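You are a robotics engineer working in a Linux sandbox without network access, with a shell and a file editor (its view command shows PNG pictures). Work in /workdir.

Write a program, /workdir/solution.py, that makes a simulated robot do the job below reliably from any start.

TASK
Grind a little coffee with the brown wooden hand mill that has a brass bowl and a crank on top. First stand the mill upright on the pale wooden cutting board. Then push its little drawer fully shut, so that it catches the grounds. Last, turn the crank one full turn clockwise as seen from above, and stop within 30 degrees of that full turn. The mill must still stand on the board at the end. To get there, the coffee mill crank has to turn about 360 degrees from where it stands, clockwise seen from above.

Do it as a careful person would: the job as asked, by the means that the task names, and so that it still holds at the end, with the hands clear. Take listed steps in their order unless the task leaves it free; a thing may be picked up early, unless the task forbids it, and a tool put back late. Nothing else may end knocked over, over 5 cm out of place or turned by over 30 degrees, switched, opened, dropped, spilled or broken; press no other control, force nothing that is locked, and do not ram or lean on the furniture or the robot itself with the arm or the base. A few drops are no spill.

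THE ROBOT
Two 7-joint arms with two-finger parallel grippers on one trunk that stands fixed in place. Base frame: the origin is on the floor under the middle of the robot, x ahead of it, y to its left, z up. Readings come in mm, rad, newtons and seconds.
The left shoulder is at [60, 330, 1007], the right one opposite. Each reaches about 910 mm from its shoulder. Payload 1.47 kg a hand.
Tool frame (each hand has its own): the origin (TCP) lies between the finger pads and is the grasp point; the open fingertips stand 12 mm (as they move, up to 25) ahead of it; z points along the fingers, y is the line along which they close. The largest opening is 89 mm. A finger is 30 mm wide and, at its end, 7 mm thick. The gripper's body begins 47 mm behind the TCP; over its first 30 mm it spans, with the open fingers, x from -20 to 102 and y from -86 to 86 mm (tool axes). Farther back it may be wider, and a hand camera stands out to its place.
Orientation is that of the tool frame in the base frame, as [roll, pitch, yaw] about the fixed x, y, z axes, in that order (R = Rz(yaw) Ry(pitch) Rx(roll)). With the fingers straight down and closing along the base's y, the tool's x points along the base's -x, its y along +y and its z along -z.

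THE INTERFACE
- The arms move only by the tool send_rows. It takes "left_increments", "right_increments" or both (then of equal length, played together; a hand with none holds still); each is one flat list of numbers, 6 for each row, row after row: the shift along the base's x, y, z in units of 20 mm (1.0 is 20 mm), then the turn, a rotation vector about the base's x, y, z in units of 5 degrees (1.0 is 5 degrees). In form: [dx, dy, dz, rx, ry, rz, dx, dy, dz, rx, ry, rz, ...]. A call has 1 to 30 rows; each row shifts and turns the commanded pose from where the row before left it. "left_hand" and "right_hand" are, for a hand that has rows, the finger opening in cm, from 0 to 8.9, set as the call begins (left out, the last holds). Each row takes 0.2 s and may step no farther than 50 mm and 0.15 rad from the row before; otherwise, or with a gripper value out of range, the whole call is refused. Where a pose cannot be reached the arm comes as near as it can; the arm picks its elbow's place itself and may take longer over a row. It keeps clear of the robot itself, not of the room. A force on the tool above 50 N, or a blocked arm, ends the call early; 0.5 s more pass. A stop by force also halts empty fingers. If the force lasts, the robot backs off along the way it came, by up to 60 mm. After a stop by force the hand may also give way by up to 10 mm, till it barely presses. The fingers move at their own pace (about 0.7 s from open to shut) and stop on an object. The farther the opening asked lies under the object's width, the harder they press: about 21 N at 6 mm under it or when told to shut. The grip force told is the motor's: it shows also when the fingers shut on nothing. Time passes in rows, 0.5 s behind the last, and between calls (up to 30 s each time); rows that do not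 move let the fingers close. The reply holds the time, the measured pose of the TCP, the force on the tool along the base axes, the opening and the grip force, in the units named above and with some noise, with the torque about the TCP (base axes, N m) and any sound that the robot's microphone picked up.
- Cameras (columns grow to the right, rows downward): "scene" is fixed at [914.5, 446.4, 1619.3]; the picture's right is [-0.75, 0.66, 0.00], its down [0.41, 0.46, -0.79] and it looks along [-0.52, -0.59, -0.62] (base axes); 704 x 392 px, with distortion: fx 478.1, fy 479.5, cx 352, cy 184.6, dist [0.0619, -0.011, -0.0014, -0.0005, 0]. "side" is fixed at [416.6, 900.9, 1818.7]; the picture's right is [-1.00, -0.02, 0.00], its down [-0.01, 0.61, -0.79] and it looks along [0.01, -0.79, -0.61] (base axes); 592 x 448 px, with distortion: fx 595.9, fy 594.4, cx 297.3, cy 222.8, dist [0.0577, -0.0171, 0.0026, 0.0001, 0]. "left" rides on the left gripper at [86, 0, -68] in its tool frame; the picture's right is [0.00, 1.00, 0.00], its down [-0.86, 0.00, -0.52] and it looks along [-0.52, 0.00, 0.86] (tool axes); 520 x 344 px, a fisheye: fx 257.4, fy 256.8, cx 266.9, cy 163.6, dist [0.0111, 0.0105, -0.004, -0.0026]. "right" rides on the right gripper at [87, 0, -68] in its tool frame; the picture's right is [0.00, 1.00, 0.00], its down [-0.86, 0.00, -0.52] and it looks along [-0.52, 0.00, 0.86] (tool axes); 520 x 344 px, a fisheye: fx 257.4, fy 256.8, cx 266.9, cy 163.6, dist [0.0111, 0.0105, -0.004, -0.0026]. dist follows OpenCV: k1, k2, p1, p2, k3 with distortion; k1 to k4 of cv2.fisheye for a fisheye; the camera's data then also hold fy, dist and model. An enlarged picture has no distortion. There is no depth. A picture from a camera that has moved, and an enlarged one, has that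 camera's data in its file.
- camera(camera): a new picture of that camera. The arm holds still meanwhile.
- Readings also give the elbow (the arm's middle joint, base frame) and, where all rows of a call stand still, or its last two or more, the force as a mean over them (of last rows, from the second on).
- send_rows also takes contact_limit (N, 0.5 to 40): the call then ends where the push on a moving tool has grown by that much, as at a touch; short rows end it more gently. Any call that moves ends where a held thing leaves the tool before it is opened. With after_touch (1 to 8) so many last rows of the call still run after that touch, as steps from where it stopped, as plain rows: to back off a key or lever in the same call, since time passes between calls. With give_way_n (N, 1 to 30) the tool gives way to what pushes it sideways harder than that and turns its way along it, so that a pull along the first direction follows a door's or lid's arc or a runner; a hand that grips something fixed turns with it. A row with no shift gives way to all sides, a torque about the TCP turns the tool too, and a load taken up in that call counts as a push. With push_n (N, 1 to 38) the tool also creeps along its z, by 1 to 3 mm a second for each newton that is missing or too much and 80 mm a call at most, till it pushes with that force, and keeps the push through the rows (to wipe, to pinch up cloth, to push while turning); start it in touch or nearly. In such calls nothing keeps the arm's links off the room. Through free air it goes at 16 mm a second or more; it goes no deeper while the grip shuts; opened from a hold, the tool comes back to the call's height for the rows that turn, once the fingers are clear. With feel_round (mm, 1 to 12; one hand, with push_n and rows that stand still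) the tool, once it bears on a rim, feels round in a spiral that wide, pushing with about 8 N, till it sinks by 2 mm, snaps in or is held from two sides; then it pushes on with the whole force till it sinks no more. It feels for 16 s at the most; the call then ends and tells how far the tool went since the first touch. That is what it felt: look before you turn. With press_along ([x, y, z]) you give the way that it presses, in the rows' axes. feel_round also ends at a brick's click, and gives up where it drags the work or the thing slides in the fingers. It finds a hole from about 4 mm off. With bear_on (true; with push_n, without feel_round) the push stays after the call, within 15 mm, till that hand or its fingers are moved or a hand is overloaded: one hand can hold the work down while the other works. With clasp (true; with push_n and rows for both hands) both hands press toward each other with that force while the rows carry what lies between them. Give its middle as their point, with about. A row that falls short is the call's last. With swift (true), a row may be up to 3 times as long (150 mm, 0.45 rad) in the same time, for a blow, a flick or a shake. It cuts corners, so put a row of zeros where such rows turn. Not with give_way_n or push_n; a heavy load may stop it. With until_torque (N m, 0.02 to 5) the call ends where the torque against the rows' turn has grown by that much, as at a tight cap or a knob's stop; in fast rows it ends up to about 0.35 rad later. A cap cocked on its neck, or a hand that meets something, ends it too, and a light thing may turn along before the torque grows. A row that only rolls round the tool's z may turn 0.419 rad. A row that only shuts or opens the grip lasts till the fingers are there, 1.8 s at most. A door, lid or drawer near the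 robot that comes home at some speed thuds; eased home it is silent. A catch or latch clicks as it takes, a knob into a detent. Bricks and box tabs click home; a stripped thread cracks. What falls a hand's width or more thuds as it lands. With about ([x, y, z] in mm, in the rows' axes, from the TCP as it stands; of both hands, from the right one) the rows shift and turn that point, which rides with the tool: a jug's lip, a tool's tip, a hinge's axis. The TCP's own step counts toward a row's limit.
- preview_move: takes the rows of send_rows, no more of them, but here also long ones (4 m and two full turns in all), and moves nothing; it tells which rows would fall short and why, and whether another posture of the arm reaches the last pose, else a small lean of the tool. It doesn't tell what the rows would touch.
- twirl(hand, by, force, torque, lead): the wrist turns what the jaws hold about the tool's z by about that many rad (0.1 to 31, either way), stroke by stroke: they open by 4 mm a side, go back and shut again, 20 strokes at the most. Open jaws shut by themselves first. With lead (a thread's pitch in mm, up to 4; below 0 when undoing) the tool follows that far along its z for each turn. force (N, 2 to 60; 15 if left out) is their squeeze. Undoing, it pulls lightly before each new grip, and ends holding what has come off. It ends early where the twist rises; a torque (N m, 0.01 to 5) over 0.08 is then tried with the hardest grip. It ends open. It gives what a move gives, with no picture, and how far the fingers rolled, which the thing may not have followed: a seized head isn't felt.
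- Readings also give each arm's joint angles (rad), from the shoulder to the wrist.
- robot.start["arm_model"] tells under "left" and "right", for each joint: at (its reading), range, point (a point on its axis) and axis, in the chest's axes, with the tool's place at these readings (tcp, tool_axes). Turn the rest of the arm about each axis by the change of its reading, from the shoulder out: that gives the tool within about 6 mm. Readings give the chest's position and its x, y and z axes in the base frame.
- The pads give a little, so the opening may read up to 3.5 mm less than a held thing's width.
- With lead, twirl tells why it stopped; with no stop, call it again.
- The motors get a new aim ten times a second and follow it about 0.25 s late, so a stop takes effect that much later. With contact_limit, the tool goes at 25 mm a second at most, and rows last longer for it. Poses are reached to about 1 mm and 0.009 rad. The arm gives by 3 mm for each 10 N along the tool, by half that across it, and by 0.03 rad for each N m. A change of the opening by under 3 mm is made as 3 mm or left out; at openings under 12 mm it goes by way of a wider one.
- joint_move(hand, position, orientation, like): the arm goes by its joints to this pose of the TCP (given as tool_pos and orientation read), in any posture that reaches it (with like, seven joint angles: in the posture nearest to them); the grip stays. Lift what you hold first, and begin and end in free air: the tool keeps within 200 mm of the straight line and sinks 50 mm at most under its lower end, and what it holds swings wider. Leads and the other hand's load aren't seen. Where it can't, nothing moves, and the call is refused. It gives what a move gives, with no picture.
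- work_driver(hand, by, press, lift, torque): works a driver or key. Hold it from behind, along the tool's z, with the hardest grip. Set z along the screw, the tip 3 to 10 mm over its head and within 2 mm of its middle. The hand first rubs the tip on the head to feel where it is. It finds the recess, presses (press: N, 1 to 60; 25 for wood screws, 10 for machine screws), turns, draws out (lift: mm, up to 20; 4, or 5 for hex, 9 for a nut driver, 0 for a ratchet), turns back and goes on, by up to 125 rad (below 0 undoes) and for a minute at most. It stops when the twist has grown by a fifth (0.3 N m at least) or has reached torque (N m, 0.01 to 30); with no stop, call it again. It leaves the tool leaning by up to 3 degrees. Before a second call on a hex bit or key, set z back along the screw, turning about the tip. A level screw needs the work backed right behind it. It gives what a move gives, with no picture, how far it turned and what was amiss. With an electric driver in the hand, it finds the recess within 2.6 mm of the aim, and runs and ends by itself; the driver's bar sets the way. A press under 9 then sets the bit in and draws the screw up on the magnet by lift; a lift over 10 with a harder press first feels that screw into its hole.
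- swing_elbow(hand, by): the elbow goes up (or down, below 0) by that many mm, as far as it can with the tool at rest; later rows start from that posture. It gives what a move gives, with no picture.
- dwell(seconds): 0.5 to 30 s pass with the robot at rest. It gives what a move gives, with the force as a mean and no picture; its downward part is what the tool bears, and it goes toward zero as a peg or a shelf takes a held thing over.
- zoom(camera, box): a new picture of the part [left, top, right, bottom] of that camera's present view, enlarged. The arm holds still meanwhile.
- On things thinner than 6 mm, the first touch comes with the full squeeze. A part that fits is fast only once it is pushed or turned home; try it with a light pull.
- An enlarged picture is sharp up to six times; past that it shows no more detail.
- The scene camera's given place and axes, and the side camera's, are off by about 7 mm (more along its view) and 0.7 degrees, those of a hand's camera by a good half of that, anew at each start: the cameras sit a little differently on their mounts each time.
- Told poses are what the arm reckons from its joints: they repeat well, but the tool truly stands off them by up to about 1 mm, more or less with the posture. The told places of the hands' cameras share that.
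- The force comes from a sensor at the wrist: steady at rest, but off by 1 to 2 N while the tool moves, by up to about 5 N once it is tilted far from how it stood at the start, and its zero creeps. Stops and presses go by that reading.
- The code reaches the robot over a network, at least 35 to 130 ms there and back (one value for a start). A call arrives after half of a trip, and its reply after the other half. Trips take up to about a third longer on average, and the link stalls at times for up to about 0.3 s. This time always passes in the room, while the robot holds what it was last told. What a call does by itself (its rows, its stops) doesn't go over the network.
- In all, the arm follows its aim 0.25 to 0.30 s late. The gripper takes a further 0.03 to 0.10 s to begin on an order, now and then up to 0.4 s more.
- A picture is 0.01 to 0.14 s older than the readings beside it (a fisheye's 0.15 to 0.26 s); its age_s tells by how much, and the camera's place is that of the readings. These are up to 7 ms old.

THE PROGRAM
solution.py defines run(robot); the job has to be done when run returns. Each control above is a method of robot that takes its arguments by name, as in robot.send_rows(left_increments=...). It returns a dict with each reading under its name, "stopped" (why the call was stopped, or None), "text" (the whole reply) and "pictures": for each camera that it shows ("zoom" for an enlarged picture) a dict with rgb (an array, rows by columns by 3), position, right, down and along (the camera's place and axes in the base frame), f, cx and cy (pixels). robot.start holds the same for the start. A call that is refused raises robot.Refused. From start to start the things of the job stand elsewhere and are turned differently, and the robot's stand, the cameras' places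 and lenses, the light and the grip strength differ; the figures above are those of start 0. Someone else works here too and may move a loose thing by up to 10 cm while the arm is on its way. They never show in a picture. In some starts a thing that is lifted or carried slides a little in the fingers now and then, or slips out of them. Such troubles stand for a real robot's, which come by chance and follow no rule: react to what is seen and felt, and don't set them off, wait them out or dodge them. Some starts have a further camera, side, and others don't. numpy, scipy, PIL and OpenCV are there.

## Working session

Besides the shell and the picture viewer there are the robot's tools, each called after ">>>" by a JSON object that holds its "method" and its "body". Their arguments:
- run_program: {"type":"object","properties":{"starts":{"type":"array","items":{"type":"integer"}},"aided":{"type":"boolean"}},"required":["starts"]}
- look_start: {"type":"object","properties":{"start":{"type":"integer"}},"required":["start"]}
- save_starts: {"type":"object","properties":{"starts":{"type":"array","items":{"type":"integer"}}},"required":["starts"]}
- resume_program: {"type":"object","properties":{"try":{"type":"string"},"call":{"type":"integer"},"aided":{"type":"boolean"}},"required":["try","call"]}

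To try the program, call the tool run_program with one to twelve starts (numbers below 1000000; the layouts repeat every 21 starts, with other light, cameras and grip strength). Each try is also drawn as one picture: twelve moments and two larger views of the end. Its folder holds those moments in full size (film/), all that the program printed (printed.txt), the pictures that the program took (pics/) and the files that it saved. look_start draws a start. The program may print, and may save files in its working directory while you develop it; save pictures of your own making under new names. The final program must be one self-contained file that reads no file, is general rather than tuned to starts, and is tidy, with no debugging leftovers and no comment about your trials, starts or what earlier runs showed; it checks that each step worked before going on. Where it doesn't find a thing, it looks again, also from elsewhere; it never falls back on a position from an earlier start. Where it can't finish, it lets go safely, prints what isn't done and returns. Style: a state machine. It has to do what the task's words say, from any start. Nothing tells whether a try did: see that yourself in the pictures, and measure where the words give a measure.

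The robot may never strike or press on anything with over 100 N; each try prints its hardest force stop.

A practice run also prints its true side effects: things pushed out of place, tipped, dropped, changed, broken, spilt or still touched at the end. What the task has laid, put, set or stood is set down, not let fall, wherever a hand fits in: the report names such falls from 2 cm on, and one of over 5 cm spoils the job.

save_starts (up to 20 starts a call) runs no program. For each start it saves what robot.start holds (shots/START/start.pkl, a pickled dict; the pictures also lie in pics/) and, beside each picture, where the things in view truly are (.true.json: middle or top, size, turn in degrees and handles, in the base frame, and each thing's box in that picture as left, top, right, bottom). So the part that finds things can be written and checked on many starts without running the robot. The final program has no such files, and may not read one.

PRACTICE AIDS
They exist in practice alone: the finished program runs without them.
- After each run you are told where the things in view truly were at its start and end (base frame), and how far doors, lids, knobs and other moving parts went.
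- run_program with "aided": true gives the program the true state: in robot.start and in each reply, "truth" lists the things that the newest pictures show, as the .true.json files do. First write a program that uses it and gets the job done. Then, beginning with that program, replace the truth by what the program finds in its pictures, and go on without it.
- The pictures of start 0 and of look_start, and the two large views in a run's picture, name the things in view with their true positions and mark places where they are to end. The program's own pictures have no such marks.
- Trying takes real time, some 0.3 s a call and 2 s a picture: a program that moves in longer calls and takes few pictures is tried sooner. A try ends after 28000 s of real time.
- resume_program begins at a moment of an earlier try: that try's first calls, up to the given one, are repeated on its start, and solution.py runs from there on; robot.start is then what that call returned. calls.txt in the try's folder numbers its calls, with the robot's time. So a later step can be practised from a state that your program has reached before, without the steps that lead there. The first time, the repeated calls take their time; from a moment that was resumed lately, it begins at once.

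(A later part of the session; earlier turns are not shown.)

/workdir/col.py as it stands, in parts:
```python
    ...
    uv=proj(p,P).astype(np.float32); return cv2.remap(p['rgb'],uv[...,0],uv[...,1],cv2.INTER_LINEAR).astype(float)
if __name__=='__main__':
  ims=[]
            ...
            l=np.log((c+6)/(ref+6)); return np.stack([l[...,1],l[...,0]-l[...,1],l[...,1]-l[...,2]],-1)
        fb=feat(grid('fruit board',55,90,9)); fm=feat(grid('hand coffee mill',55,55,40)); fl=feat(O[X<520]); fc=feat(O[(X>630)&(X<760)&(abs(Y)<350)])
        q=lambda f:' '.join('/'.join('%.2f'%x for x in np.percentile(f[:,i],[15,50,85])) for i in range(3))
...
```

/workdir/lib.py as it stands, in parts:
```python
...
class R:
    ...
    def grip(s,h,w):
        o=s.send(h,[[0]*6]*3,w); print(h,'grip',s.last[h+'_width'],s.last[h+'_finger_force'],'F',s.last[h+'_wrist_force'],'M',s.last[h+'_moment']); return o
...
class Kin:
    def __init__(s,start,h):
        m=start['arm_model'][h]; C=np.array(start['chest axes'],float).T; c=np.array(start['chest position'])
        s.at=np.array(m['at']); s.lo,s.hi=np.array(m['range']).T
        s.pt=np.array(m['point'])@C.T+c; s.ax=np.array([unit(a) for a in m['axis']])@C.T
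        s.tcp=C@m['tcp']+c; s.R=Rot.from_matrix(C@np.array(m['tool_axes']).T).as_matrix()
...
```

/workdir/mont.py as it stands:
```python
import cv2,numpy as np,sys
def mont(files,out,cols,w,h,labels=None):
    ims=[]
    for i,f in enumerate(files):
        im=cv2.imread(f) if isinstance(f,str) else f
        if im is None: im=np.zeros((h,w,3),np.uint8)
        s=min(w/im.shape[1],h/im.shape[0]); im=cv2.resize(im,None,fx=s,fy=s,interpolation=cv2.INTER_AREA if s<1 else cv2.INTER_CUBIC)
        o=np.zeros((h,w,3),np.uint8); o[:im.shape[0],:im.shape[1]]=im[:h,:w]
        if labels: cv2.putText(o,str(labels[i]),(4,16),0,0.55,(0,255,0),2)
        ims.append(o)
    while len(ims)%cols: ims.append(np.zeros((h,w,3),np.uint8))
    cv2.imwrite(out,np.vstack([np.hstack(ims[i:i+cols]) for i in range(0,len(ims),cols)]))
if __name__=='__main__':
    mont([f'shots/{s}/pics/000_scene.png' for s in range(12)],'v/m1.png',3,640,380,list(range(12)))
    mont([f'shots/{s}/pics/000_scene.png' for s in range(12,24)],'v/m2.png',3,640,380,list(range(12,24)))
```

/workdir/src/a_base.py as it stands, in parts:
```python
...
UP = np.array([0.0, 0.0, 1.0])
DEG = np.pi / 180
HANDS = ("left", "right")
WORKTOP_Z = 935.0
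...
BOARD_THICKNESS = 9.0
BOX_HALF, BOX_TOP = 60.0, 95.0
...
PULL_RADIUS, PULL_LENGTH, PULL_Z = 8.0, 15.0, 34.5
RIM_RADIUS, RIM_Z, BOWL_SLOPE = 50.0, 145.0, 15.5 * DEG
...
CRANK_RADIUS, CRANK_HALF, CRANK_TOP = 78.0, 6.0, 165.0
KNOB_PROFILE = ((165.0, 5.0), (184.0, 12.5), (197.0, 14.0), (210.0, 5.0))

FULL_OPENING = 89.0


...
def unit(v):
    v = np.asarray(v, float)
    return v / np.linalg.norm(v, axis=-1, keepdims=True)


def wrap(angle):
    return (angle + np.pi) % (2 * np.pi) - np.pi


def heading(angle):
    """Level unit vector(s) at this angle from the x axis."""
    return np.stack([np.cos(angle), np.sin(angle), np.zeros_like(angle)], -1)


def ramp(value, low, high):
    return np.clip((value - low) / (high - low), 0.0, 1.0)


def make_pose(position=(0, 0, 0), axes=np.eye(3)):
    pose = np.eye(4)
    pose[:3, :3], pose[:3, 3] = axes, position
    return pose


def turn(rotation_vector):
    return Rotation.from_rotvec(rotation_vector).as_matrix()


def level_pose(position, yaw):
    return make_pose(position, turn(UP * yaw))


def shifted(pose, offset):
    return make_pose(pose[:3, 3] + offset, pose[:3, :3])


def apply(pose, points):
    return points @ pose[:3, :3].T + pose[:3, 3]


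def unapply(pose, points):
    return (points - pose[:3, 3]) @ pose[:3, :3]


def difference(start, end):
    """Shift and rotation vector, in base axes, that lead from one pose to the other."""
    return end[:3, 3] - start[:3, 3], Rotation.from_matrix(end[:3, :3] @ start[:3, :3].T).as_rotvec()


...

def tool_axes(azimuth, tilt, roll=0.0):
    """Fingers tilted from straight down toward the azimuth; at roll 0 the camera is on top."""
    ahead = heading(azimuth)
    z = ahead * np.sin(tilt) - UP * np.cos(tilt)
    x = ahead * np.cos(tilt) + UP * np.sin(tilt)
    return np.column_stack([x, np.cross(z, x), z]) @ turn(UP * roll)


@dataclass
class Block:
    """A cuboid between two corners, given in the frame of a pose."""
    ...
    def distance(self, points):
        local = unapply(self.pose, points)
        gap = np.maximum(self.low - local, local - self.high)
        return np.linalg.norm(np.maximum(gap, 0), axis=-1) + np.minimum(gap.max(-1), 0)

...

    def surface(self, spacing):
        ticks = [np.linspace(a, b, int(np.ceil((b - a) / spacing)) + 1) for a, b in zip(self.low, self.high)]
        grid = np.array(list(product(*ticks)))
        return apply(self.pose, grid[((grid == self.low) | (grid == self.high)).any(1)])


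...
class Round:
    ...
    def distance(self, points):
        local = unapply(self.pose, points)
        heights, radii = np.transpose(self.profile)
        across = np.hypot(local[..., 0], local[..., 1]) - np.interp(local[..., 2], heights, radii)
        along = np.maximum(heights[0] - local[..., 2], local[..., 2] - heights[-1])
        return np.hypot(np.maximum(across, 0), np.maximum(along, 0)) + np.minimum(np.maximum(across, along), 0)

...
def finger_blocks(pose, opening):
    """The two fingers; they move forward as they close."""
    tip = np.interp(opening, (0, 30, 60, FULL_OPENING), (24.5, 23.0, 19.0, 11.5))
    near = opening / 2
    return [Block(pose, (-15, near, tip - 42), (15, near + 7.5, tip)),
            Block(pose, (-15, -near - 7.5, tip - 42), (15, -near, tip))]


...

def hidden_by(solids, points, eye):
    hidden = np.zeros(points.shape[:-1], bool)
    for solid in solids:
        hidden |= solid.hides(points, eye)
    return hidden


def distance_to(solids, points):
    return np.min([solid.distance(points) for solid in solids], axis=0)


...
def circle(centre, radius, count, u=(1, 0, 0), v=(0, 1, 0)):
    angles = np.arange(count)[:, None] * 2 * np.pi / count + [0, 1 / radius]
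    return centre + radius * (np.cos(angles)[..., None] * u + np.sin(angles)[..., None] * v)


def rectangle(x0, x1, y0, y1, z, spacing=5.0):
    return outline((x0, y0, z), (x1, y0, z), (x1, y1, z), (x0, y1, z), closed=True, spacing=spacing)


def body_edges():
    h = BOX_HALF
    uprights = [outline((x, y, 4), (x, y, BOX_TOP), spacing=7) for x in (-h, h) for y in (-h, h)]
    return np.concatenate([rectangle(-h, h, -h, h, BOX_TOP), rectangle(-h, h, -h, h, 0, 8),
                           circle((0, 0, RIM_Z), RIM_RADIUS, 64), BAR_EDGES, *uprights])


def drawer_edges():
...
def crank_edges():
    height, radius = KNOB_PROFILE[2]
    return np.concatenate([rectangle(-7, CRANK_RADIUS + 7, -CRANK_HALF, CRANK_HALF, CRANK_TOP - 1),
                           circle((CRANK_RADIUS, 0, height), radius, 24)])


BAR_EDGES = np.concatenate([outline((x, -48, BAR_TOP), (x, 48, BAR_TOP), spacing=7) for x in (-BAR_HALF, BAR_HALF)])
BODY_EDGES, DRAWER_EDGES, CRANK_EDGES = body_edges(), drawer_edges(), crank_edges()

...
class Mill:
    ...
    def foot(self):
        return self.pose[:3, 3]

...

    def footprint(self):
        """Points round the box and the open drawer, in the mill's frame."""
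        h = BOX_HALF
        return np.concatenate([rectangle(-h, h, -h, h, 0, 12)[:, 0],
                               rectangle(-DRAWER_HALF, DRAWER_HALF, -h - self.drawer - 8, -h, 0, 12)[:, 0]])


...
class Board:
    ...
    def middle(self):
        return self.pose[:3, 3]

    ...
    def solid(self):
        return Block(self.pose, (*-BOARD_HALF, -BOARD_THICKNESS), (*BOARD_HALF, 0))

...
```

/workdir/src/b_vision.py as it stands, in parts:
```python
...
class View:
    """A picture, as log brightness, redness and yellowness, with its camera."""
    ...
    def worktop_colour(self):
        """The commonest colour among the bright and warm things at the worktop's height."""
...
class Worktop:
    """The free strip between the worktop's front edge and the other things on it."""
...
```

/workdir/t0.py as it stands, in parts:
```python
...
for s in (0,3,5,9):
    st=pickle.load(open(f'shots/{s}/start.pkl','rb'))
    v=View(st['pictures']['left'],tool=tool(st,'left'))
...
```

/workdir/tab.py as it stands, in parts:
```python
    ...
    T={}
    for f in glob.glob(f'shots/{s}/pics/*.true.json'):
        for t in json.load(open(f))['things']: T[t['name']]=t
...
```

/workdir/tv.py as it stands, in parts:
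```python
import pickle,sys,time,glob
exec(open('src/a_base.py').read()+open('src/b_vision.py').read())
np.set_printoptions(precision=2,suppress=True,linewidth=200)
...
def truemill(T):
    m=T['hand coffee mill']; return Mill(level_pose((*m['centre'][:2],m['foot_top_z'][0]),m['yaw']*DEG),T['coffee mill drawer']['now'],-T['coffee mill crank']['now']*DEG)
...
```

View /workdir/v/a.png

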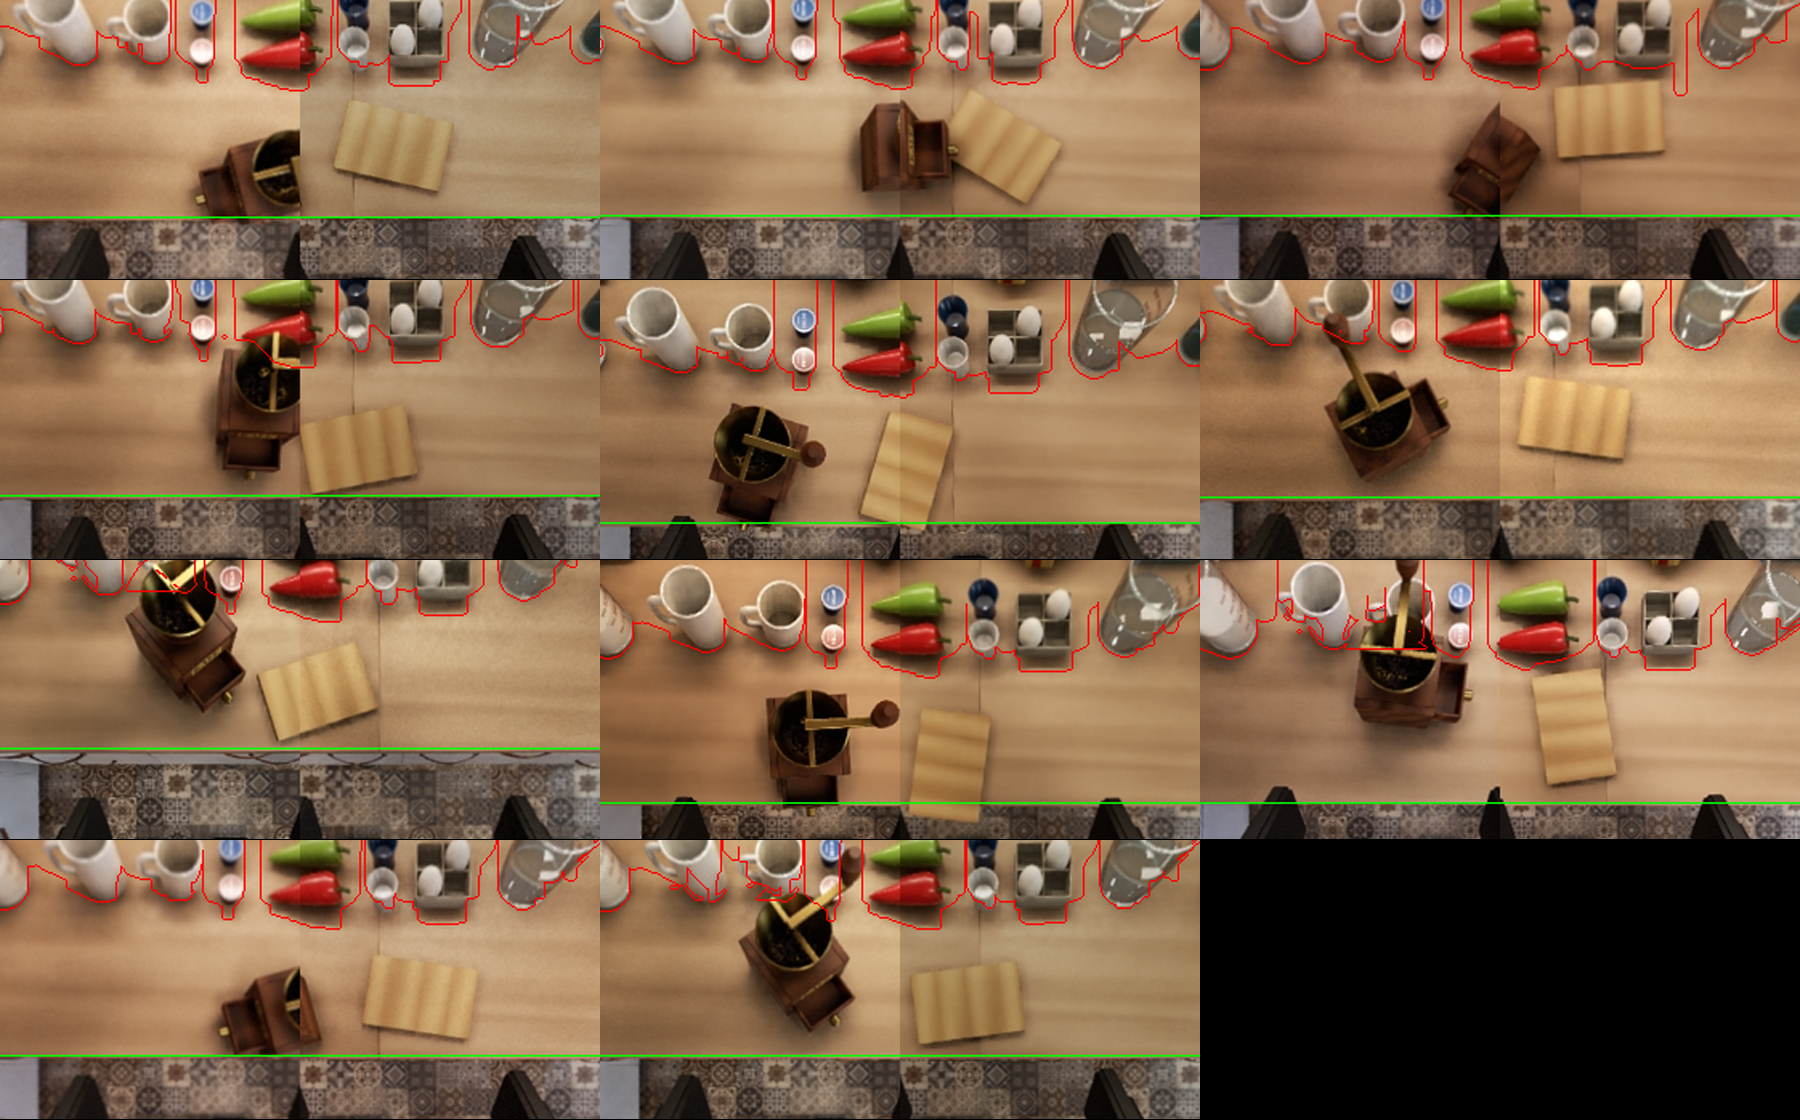

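```bash
cd /workdir && cat > src/c_plan.py <<'EOF'

# ---------------------------------------------------------------- planning

PINCH_OPENING = 32.0
PINCH_STANDOFF = 45.0
CARRY_Z = WORKTOP_Z + BOARD_THICKNESS + 11
DRAWER_STANDOFF = 20.0
REGRASP_COST = 8.0


class Kinematics:
    """One arm's joints, to judge beforehand how comfortably it reaches a pose."""

    def __init__(self, start, hand):
        model = start["arm_model"][hand]
        chest = make_pose(start["chest position"], np.transpose(start["chest axes"]))
        self.readings = np.array(model["at"])
        self.points = apply(chest, np.array(model["point"]))
        self.axes = unit(model["axis"]) @ chest[:3, :3].T
        self.tool = chest @ make_pose(model["tcp"], np.transpose(model["tool_axes"]))
        self.shoulder = self.points[0]

    def bearing(self, points):
        return np.arctan2(points[..., 1] - self.shoulder[1], points[..., 0] - self.shoulder[0])

    def forward(self, joints):
        """The tool's poses, and how each joint shifts (per 300 mm) and turns them."""
        frame = np.tile(np.eye(4), (len(joints), 1, 1))
        step = frame.copy()
        points, axes = [], []
        for point, axis, angle in zip(self.points, self.axes, (joints - self.readings).T):
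            points.append(frame[:, :3, :3] @ point + frame[:, :3, 3])
            axes.append(frame[:, :3, :3] @ axis)
            step[:, :3, :3] = turn(np.outer(angle, axis))
            step[:, :3, 3] = point - step[:, :3, :3] @ point
            frame = frame @ step
        tool = frame @ self.tool
        effects = np.concatenate([np.cross(axes, tool[:, :3, 3] - points) / 300, axes], -1)
        return tool, effects.transpose(1, 2, 0)

    def postures(self, poses):
        """Joint angles with the elbow up, and whether they reach the poses."""
        joints = np.tile([0, 0.3, 0, 1.5, 0, 1.2, 0], (len(poses), 1))
        joints[:, 0] = self.bearing(poses[:, :3, 3]) * self.axes[0, 2]
        tool, _ = self.forward(joints)
        roll = tool[:, :3, :3].transpose(0, 2, 1) @ poses[:, :3, :3]
        joints[:, 6] = -np.arctan2(roll[:, 1, 0] - roll[:, 0, 1], roll[:, 0, 0] + roll[:, 1, 1])
        for _ in range(12):
            tool, effects = self.forward(joints)
            effects[:, :, 2] = 0
            twist = Rotation.from_matrix(poses[:, :3, :3] @ tool[:, :3, :3].transpose(0, 2, 1)).as_rotvec()
            miss = np.hstack([(poses - tool)[:, :3, 3] / 300, twist])
            back = effects.transpose(0, 2, 1)
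            step = (back @ np.linalg.solve(effects @ back + 2e-3 * np.eye(6), miss[..., None]))[..., 0]
            joints += step / np.maximum(1, np.abs(step).max(1, keepdims=True) / 0.5)
        return wrap(joints), np.linalg.norm(miss, axis=1) < 0.005

    def strain(self, poses):
        """0 for an easy pose, 3 at the end of a joint's useful range, infinite beyond; and the wrist's roll."""
        poses = np.asarray(poses)
        joints, reached = self.postures(poses.reshape(-1, 4, 4))
        elbow, forearm, wrist, roll = joints[:, 3:].T
        loads = np.array([ramp(elbow, 1.15, 0.6), ramp(elbow, 2.2, 2.7), ramp(np.abs(forearm), 0.6, 1.6),
                          ramp(wrist, 0.7, 0.25), ramp(np.abs(roll), 1.6, 2.8)])
        strain = np.where(reached & (loads < 1).all(0), 3 * (loads ** 2).sum(0), np.inf)
        return strain.reshape(poses.shape[:-2]), roll.reshape(poses.shape[:-2])

    def path_strain(self, paths):
        """The worst strain along each path; infinite if the wrist would have to roll past its stop."""
        strain, roll = self.strain(paths)
        return np.where(np.abs(np.diff(roll)).max(-1) < np.pi, strain.max(-1), np.inf)

    def viewpoint(self, target, back=170.0, height=310.0):
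        """A pose from which the hand's camera looks down on this spot of the worktop."""
        azimuth = self.bearing(target)
        position = target - back * heading(azimuth)
        return make_pose((*position[:2], WORKTOP_Z + height), tool_axes(azimuth, 40 * DEG))


def gaps(poses, opening, points):
    """For each tool pose, how near the fingers and how near the rest of the hand come to the points."""
    poses = np.asarray(poses)
    local = (points - poses[..., None, :3, 3]) @ poses[..., :3, :3]
    return [distance_to(blocks(np.eye(4), opening), local).min(-1) for blocks in (finger_blocks, palm_blocks)]


def rim_pinch(bearing, lean, flip):
    """The tool's pose, in the mill's frame, that pinches the bowl's wall at this bearing."""
    outward = heading(bearing)
    up_wall = UP * np.cos(BOWL_SLOPE) + outward * np.sin(BOWL_SLOPE)
    across = outward * np.cos(BOWL_SLOPE) - UP * np.sin(BOWL_SLOPE)
    axes = np.column_stack([np.cross(up_wall, across), across, -up_wall]) @ turn((0, lean, 0)) @ turn(UP * flip)
    depth = 28 - 13 * abs(np.sin(lean))
    on_wall = outward * (RIM_RADIUS - 1.5 - 4 * np.sin(lean) ** 2) + UP * RIM_Z - 8 * up_wall
    return make_pose(on_wall + axes[:, 2] * ((depth - 8) / np.cos(lean) - SHUT_TIP), axes)


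def off_rim(pinch, distance):
    """The pinch (in the mill's frame) drawn back along the bowl's wall."""
    outward = unit(pinch[:3, 1] * [1, 1, 0]) * np.sign(pinch[:2, 1] @ pinch[:2, 3])
    return shifted(pinch, distance * (UP * np.cos(BOWL_SLOPE) + outward * np.sin(BOWL_SLOPE)))


def rim_pinches(mill):
    """The pinches that keep clear of the crank and the crossbar, and what each costs."""
    options = np.array(list(product(np.arange(0, 360, 15), np.arange(-40, 41, 10), (0, 180)))) * DEG
    pinches = np.array([rim_pinch(*option) for option in options])
    points = unapply(mill.pose, mill.hull(rim=False))
    fingers, palm = gaps([[off_rim(pinch, d) for d in np.linspace(0, PINCH_STANDOFF, 4)] for pinch in pinches],
                         PINCH_OPENING, points)
    gap = np.minimum(fingers, palm).min(1)
    cost = 3 * (options[:, 1] / (40 * DEG)) ** 2 + 2 * ramp(gap, 14, 5)
    return pinches[gap > 5], cost[gap > 5]


def drawer_pushes(mill):
    """Tool poses, in the mill's frame, with the shut fingertips on the pull of the shut drawer."""
    options = np.array(list(product(np.arange(-80, 81, 20), (25, 35, 45, 55, 65), np.arange(-90, 91, 45)))) * DEG
    corners = np.array(list(product((-15, 15), (-7.5, 7.5), [SHUT_TIP])))
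    pushes = []
    for aside, tilt, roll in options:
        axes = tool_axes(np.pi / 2 + aside, tilt, roll)
        tips = corners @ axes.T
        weights = np.exp((tips[:, 1] - tips[:, 1].max()) / 2)
        contact = weights @ tips / weights.sum()
        pushes.append(make_pose((-contact[0], -BOX_HALF - PULL_LENGTH - tips[:, 1].max(), PULL_Z - contact[2]), axes))
    pushes = np.array(pushes)
    _, palm = gaps(pushes, 0.0, unapply(mill.pose, replace(mill, drawer=0.0).hull()))
    lowest = (HAND_CORNERS @ pushes[:, 2, :3].T).min(0) + pushes[:, 2, 3]
    cost = (options[:, 0] / 1.2) ** 2 + ((options[:, 1] - 0.9) / 0.6) ** 2 + (options[:, 2] / 2) ** 2 + 2 * ramp(palm, 20, 8)
    usable = (palm > 8) & (lowest > 3)
    return pushes[usable], cost[usable]


def best_push(arms, worktop, mill, pushes):
    """The cost, hand and tool pose (in the mill's frame) of the easiest way to shut the drawer."""
    poses, costs = pushes
    stroke = make_pose((0, -mill.drawer - DRAWER_STANDOFF, 0))
    paths = mill.pose @ np.stack([stroke @ poses, poses], 1)
    corners = HAND_CORNERS @ paths[:, 0, :3, :3].transpose(0, 2, 1) + paths[:, 0, None, :3, 3]
    room = np.where(corners[..., 2] < WORKTOP_Z + 120, worktop.clearance(corners), np.inf).min(1)
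    costs = np.where(room > 5, costs + 2 * ramp(room, 30, 5), np.inf)
    totals = np.array([costs + arms[hand].path_strain(paths) for hand in HANDS])
    hand, index = np.unravel_index(totals.argmin(), totals.shape)
    return totals.min(), HANDS[hand], poses[index]


def crank_pushes(arm, mill, angles, gap=0.0):
    """Tool poses with the shut fingers behind the knob at each angle, for a clockwise push; and the strain."""
    tilts = np.arange(15, 66, 2.5) * DEG

    def on_circle(angle, tilt):
        spot = apply(mill.pose, CRANK_RADIUS * heading(angle) + UP * 194)
        axes = tool_axes(arm.bearing(spot), tilt)
        below = 194 - (CRANK_TOP + 12) - 15 * np.sin(tilt)
        return make_pose(spot + axes[:, 2] * (below / np.cos(tilt) - SHUT_TIP), axes)

    lags = np.arange(10, 50, 0.5) * DEG
    poses, strains = [], []
    for angle in angles:
        strain = arm.strain([on_circle(angle + 0.35, tilt) for tilt in tilts])[0] + ((tilts - 0.4) / 0.45) ** 2
        tilt = tilts[strain.argmin()]
        behind = [on_circle(angle + lag, tilt) for lag in lags]
        clear = np.minimum(*gaps(behind, 0.0, replace(mill, crank=angle).knob())) > gap
        poses.append(behind[np.argmax(clear)])
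        strains.append(strain.min())
    return poses, max(strains)


@dataclass
class Transfer:
    """A way to move the mill in one grip."""
    hand: str
    pinch: np.ndarray   # the tool's pose in the mill's frame
    route: np.ndarray   # the mill's poses in the air
    goal: np.ndarray    # its pose once set down
    cost: float


def route_between(mill, goal, spin, bulge):
    """The mill's poses along a curve that bulges toward the robot, while it turns by spin."""
    s = np.linspace(0, 1, 17)
    eased = s * s * (3 - 2 * s)
    positions = mill.foot + np.outer(eased, goal[:3, 3] - mill.foot) - np.outer(4 * s * (1 - s), (bulge, 0, 0))
    return np.array([level_pose((x, y, CARRY_Z), mill.yaw + spin * e) for (x, y, _), e in zip(positions, eased)])


def place_cost(worktop, mill, poses):
    """The price of having the mill at these poses: near other things, or near the worktop's edge."""
    points = mill.footprint() @ poses[..., :3, :3].swapaxes(-1, -2) + poses[..., None, :3, 3]
    return (10 * ramp(worktop.clearance(points).min(-1), 35, 0) ** 2
            + 10 * ramp(poses[..., 0, 3] - worktop.edge, 65, 20) ** 2)


def board_goals(arms, worktop, mill, board):
    """Places on the board, square with it, and the cost of the work that remains at each."""
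    pushes = drawer_pushes(mill)
    goals = []
    for quarter, along in product(range(4), (0, -25, 25)):
        pose = board.pose @ level_pose((0, along, 0), quarter * np.pi / 2)
        push = best_push(arms, worktop, replace(mill, pose=pose), pushes)[0] if mill.drawer > DRAWER_SHUT else 0.0
        reach = min(np.linalg.norm((pose[:3, 3] - arm.shoulder)[:2]) for arm in arms.values())
        goals.append((pose, min(push, 2 * REGRASP_COST) + 2 * ramp(reach, 680, 800) + abs(along) / 40
                      + place_cost(worktop, mill, pose)))
    return goals


def relay_goals(worktop, mill, board, finals):
    """Places beside the board where the mill can be taken anew, with an estimate of what remains."""
    side = np.sign(mill.foot[1] - board.middle[1])
    goals = []
    for depth, y, yaw in product((80, 130), board.middle[1] + side * np.arange(150, 400, 40), np.arange(12) * np.pi / 6):
        pose = level_pose((worktop.edge + depth, y, WORKTOP_Z), yaw)
        if board.solid().distance(apply(pose, mill.footprint())).min() > 12:
            remaining = min(cost + 1.5 * np.linalg.norm(difference(pose, final)[1]) for final, cost in finals)
            goals.append((pose, REGRASP_COST + remaining + abs(y - board.middle[1]) / 50 + place_cost(worktop, mill, pose)))
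    return goals


def transfers_to(arms, worktop, mill, goals, hand, pinches):
    """The best few transfers by this hand."""
    arm = arms[hand]
    pinches, costs = pinches
    taking = arm.path_strain(mill.pose @ np.array([[pinch, off_rim(pinch, PINCH_STANDOFF)] for pinch in pinches]))
    order = [i for i in np.argsort(costs + taking)[:80] if np.isfinite(taking[i])]
    if not order or not goals:
        return []
    pinches, costs, taking = pinches[order], costs[order], taking[order]
    ends = np.array([[pinch, off_rim(pinch, PINCH_STANDOFF)] for pinch in pinches])
    leaving = arm.path_strain(np.array([pose @ ends for pose, _ in goals]))
    totals = costs + np.maximum(taking, leaving) + np.array([cost for _, cost in goals])[:, None]
    transfers = []
    for g, p in zip(*np.unravel_index(np.argsort(totals, axis=None)[:30], totals.shape)):
        if not np.isfinite(totals[g, p]):
            break
        goal, remaining = goals[g]
        short = wrap(difference(mill.pose, goal)[1][2])
        for spin in (short, short - np.copysign(2 * np.pi, short)):
            bulges = np.array([0, 30, 60, 100, -30])
            routes = np.array([route_between(mill, goal, spin, bulge) for bulge in bulges])
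            risks = place_cost(worktop, mill, routes)
            risks = np.maximum(risks - np.maximum(risks[:, :1], risks[:, -1:]), 0).max(1) + risks.mean(1) + np.abs(bulges) / 200
            route = routes[risks.argmin()]
            strain = max(arm.path_strain(route @ pinches[p]), taking[p], leaving[g, p])
            transfers.append(Transfer(hand, pinches[p], route, goal, costs[p] + strain + risks.min() + remaining + 0.4 * abs(spin)))
    return [transfer for transfer in transfers if np.isfinite(transfer.cost)]


def plan_transfers(arms, worktop, mill, board, grips):
    """Transfers toward the board, the best first; grips gives each hand's pinches and their costs."""
    finals = board_goals(arms, worktop, mill, board)
    transfers = [t for hand in grips for t in transfers_to(arms, worktop, mill, finals, hand, grips[hand])]
    if min([t.cost for t in transfers], default=np.inf) > REGRASP_COST + 4:
        relays = relay_goals(worktop, mill, board, finals)
        transfers += [t for hand in grips for t in transfers_to(arms, worktop, mill, relays, hand, grips[hand])]
    return sorted(transfers, key=lambda transfer: transfer.cost)
EOF
python - <<'EOF'
s=open('/workdir/src/a_base.py').read()
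s=s.replace("FULL_OPENING = 89.0\n","FULL_OPENING, SHUT_TIP = 89.0, 24.5\nDRAWER_SHUT = 2.0\n")
s=s.replace("(24.5, 23.0, 19.0, 11.5))","(SHUT_TIP, 23.0, 19.0, 11.5))")
a=s.index("    def surface(self, spacing):"); b=s.index("@dataclass\nclass Round")
s=s[:a]+'''    def corners(self):
        return apply(self.pose, np.array(list(product(*zip(self.low, self.high)))))


'''+s[b:]
s=s.replace('''def hidden_by(''','''HAND_CORNERS = np.concatenate([block.corners() for blocks in (finger_blocks, palm_blocks)
                               for block in blocks(np.eye(4), 0.0)])


def hidden_by(''')
s=s.replace('''    return np.concatenate([rectangle(-h, h, -h, h, BOX_TOP), rectangle(-h, h, -h, h, 0, 8),
                           circle((0, 0, RIM_Z), RIM_RADIUS, 64), BAR_EDGES, *uprights])
''','''    return np.concatenate([rectangle(-h, h, -h, h, BOX_TOP), rectangle(-h, h, -h, h, 0, 8), *uprights])
''').replace("def body_edges","def box_edges")
s=s.replace('''BODY_EDGES, DRAWER_EDGES, CRANK_EDGES = body_edges(), drawer_edges(), crank_edges()''','''RIM_EDGES = circle((0, 0, RIM_Z), RIM_RADIUS, 64)
BOX_EDGES, DRAWER_EDGES, CRANK_EDGES = box_edges(), drawer_edges(), crank_edges()
BODY_EDGES = np.concatenate([BOX_EDGES, RIM_EDGES, BAR_EDGES])''')
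s=s.replace('''    def footprint(self):''','''    def knob(self):
        """Points on the crank's knob."""
        heights = np.linspace(KNOB_PROFILE[0][0], KNOB_PROFILE[-1][0], 8)
        radii = np.interp(heights, *np.transpose(KNOB_PROFILE))
        rings = [circle((CRANK_RADIUS, 0, z), radius, 16)[:, 0] for z, radius in zip(heights, radii)]
        return apply(self.crank_pose, np.concatenate(rings))

    def hull(self, rim=True):
        """Points on the parts that a hand could run into."""
        body = np.concatenate([BOX_EDGES[::2], BAR_EDGES] + [RIM_EDGES[::2]] * rim)
        return np.concatenate([apply(self.pose, body[:, 0]), apply(self.drawer_pose, DRAWER_EDGES[::3, 0]),
                               apply(self.crank_pose, CRANK_EDGES[::2, 0]), self.knob()[::3]])

    def footprint(self):''')
open('/workdir/src/a_base.py','w').write(s)
EOF
cd /workdir; sed -i "s#open('src/b_vision.py').read())#open('src/b_vision.py').read()+open('src/c_plan.py').read())#" tv.py
cat > t4.py <<'EOF'
from tv import *
import json
class FakeTop:
    def __init__(s,edge): s.edge=edge
    def clearance(s,p): return np.maximum(s.edge+255-p[...,0],0)
EDGE={0:554,1:557,2:557,3:557,4:506,5:554,6:608,7:506,8:506,9:557,10:557}
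def scene(s):
    st=pickle.load(open(f'shots/{s}/start.pkl','rb')); T={}
    for f in glob.glob(f'shots/{s}/pics/*.true.json'):
        j=json.load(open(f))
        for t in (j if isinstance(j,list) else j['things']): T[t['name']]=t
    tb=T['fruit board']; b=Board(level_pose((*tb['centre'][:2],944),tb['yaw']*DEG))
    pep=[t for n,t in T.items() if 'pepper' in n]
    return st,truemill(T),b,FakeTop(min(t['centre'][0] for t in pep)-297)
def desc(t,m):
    p=t.pinch; out=unit(p[:3,1]*[1,1,0])*np.sign(p[:2,1]@p[:2,3]); tang=np.cross(UP,out)
    return f"{t.hand} cost {t.cost:.1f} bearing {np.arctan2(out[1],out[0])/DEG:.0f} lean {np.arcsin(p[:3,2]@tang)/DEG:.0f} spin {np.sum(wrap(np.diff(np.arctan2(t.route[:,1,0],t.route[:,0,0]))))/DEG:.0f} goal {t.goal[:3,3].round()} drawerdir {wrap(np.arctan2(t.goal[1,0],t.goal[0,0])-np.pi/2)/DEG:.0f}"
if __name__=='__main__':
  for s in range(21):
    st,m,b,W=scene(s); arms={h:Kinematics(st,h) for h in HANDS}
    t=time.time(); P=rim_pinches(m); t1=time.time()
    TR=plan_transfers(arms,W,m,b,{h:P for h in HANDS})
    print(s,W.edge,m.foot[:2],round(m.yaw/DEG),len(P[0]),desc(TR[0],m) if TR else None,round(t1-t,1),round(time.time()-t1,1),end=' ')
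    if TR:
        m2=replace(m,pose=TR[0].goal); c,h,p=best_push(arms,W,m2,drawer_pushes(m2)); print('push',h,round(c,1),'crank',[round(crank_pushes(arms[h],m2,np.arange(0,6.28,.8))[1],1) for h in HANDS])
EOF
python t4.py
```

```text
Traceback (most recent call last):
  File "/workdir/t4.py", line 20, in <module>
    st,m,b,W=scene(s); arms={h:Kinematics(st,h) for h in HANDS}
             ~~~~~^^^
  File "/workdir/t4.py", line 14, in scene
    return st,truemill(T),b,FakeTop(min(t['centre'][0] for t in pep)-297)
                                    ~~~^^^^^^^^^^^^^^^^^^^^^^^^^^^^^
ValueError: min() iterable argument is empty
```

```bash
cd /workdir && python - <<'EOF'
import json,glob
for s in (0,4,6):
    T={}
    for f in glob.glob(f'shots/{s}/pics/*.true.json'):
        j=json.load(open(f))
        for t in (j if isinstance(j,list) else j['things']): T[t['name']]=t
    print(s,[(n,t['centre'][:2]) for n,t in T.items()][:30] if s==0 else [(n,t['centre'][:2]) for n,t in T.items() if 'mug' in n])
EOF
```

```text
0 [('hand coffee mill', [615.0, 68.0]), ('fruit board', [684.0, -175.0]), ('coffee mill drawer', [600.0, 126.0]), ('coffee mill crank', [552.0, 51.0])]
4 []
6 []
```

```bash
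cd /workdir && python - <<'EOF'
s=open('t4.py').read()
s=s.replace('''    pep=[t for n,t in T.items() if 'pepper' in n]
    return st,truemill(T),b,FakeTop(min(t['centre'][0] for t in pep)-297)''','''    vs=[View(st['pictures'][h],tool=tool(st,h)) for h in HANDS]
    for v in vs: v.worktop=v.worktop_colour()
    return st,truemill(T),b,FakeTop(EDGE.get(s) or round((Worktop(vs,truemill(T),b).edge-6)/50)*50+6)''')
open('t4.py','w').write(s)
EOF
python t4.py
```

```text
0 554 [615.  68.] -165 86 left cost 4.6 bearing -165 lean -30 spin 62 goal [ 690. -151.  944.] drawerdir 167 0.7 1.2 push left 0.5 crank [np.float64(4.2), np.float64(0.2)]
1 557 [662.  12.] 2 86 right cost 2.0 bearing -150 lean 10 spin -33 goal [ 682. -184.  944.] drawerdir -121 0.7 2.2 push right 0.4 crank [np.float64(5.6), np.float64(0.1)]
2 557 [659.   4.] -122 86 left cost 9.4 bearing 165 lean -40 spin 36 goal [ 729. -180.  944.] drawerdir -176 0.8 1.1 push left 0.3 crank [np.float64(inf), np.float64(0.4)]
3 557 [708.  94.] -93 86 left cost 2.2 bearing 180 lean -20 spin 14 goal [ 639. -110.  944.] drawerdir -169 0.8 1.7 push left 0.4 crank [np.float64(0.9), np.float64(0.0)]
4 506 [620. 249.] -107 86 left cost 1.9 bearing -180 lean -10 spin 1 goal [603. -14. 944.] drawerdir 164 0.7 1.7 push right 0.4 crank [np.float64(0.1), np.float64(0.1)]
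5 554 [662. 220.] 27 86 left cost 3.9 bearing -165 lean 30 spin -35 goal [ 702. -139.  944.] drawerdir -98 0.8 2.1 push right 0.4 crank [np.float64(4.4), np.float64(0.3)]
6 608 [780. 215.] -50 86 left cost 3.9 bearing 180 lean -20 spin -22 goal [710. -33. 944.] drawerdir -162 0.6 1.8 push left 0.4 crank [np.float64(1.3), np.float64(0.8)]
7 506 [613. 176.] -87 86 left cost 1.9 bearing -180 lean -10 spin -10 goal [576. -95. 944.] drawerdir 173 0.7 1.7 push left 0.4 crank [np.float64(0.3), np.float64(0.0)]
8 506 [707. 188.] -7 86 left cost 3.9 bearing 165 lean 20 spin 15 goal [ 647. -141.  944.] drawerdir -82 0.7 2.3 push right 0.3 crank [np.float64(1.6), np.float64(0.0)]
9 557 [626.  29.] -164 86 left cost 5.7 bearing 180 lean -40 spin 66 goal [ 664. -227.  944.] drawerdir 172 0.7 1.2 push left 0.4 crank [np.float64(inf), np.float64(0.0)]
10 557 [711. 196.] -54 86 left cost 2.8 bearing 180 lean -20 spin -29 goal [ 653. -129.  944.] drawerdir -173 0.7 1.7 push left 0.4 crank [np.float64(1.5), np.float64(0.1)]
11 506 [613. 212.] -52 86 left cost 2.3 bearing 180 lean -20 spin -26 goal [ 642. -133.  944.] drawerdir -168 0.7 2.2 push left 0.3 crank [np.float64(1.4), np.float64(0.0)]
12 556 [683. 305.] -159 86 left cost 4.6 bearing -150 lean -30 spin 85 goal [679. -65. 944.] drawerdir -164 0.6 1.2 push left 0.4 crank [np.float64(1.1), np.float64(0.3)]
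13 556 [707. -24.] -94 86 left cost 5.3 bearing 165 lean -30 spin 3 goal [ 600. -226.  944.] drawerdir 179 0.7 2.3 push left 0.3 crank [np.float64(2.7), np.float64(0.0)]
14 506 [639.  30.] 98 86 right cost 4.1 bearing 150 lean 20 spin 69 goal [ 592. -231.  944.] drawerdir 77 0.7 2.1 push left 0.2 crank [np.float64(2.7), np.float64(0.0)]
15 556 [672.  77.] 27 86 right cost 2.2 bearing 165 lean -20 spin -35 goal [ 708. -179.  944.] drawerdir -98 0.7 2.1 push right 0.3 crank [np.float64(inf), np.float64(0.3)]
16 556 [681.  29.] -121 86 left cost 4.0 bearing 165 lean -30 spin 49 goal [ 644. -206.  944.] drawerdir -162 0.6 1.5 push left 0.3 crank [np.float64(4.2), np.float64(0.0)]
17 556 [651.  93.] -11 86 right cost 2.3 bearing 165 lean -20 spin -22 goal [ 645. -180.  944.] drawerdir -123 0.6 2.4 push right 0.4 crank [np.float64(2.9), np.float64(0.0)]
18 556 [712. 132.] 41 86 left cost 5.3 bearing 180 lean 30 spin -32 goal [ 705. -111.  944.] drawerdir -81 0.6 2.4 push right 0.3 crank [np.float64(3.0), np.float64(0.4)]
19 506 [615. 141.] -98 86 left cost 2.1 bearing -180 lean -10 spin 40 goal [ 627. -110.  944.] drawerdir -148 0.7 1.6 push left 0.4 crank [np.float64(0.8), np.float64(0.0)]
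20 556 [652.  17.] -20 86 right cost 2.1 bearing -180 lean -10 spin 30 goal [ 693. -221.  944.] drawerdir -80 0.7 2.3 push right 0.4 crank [np.float64(inf), np.float64(0.1)]
```

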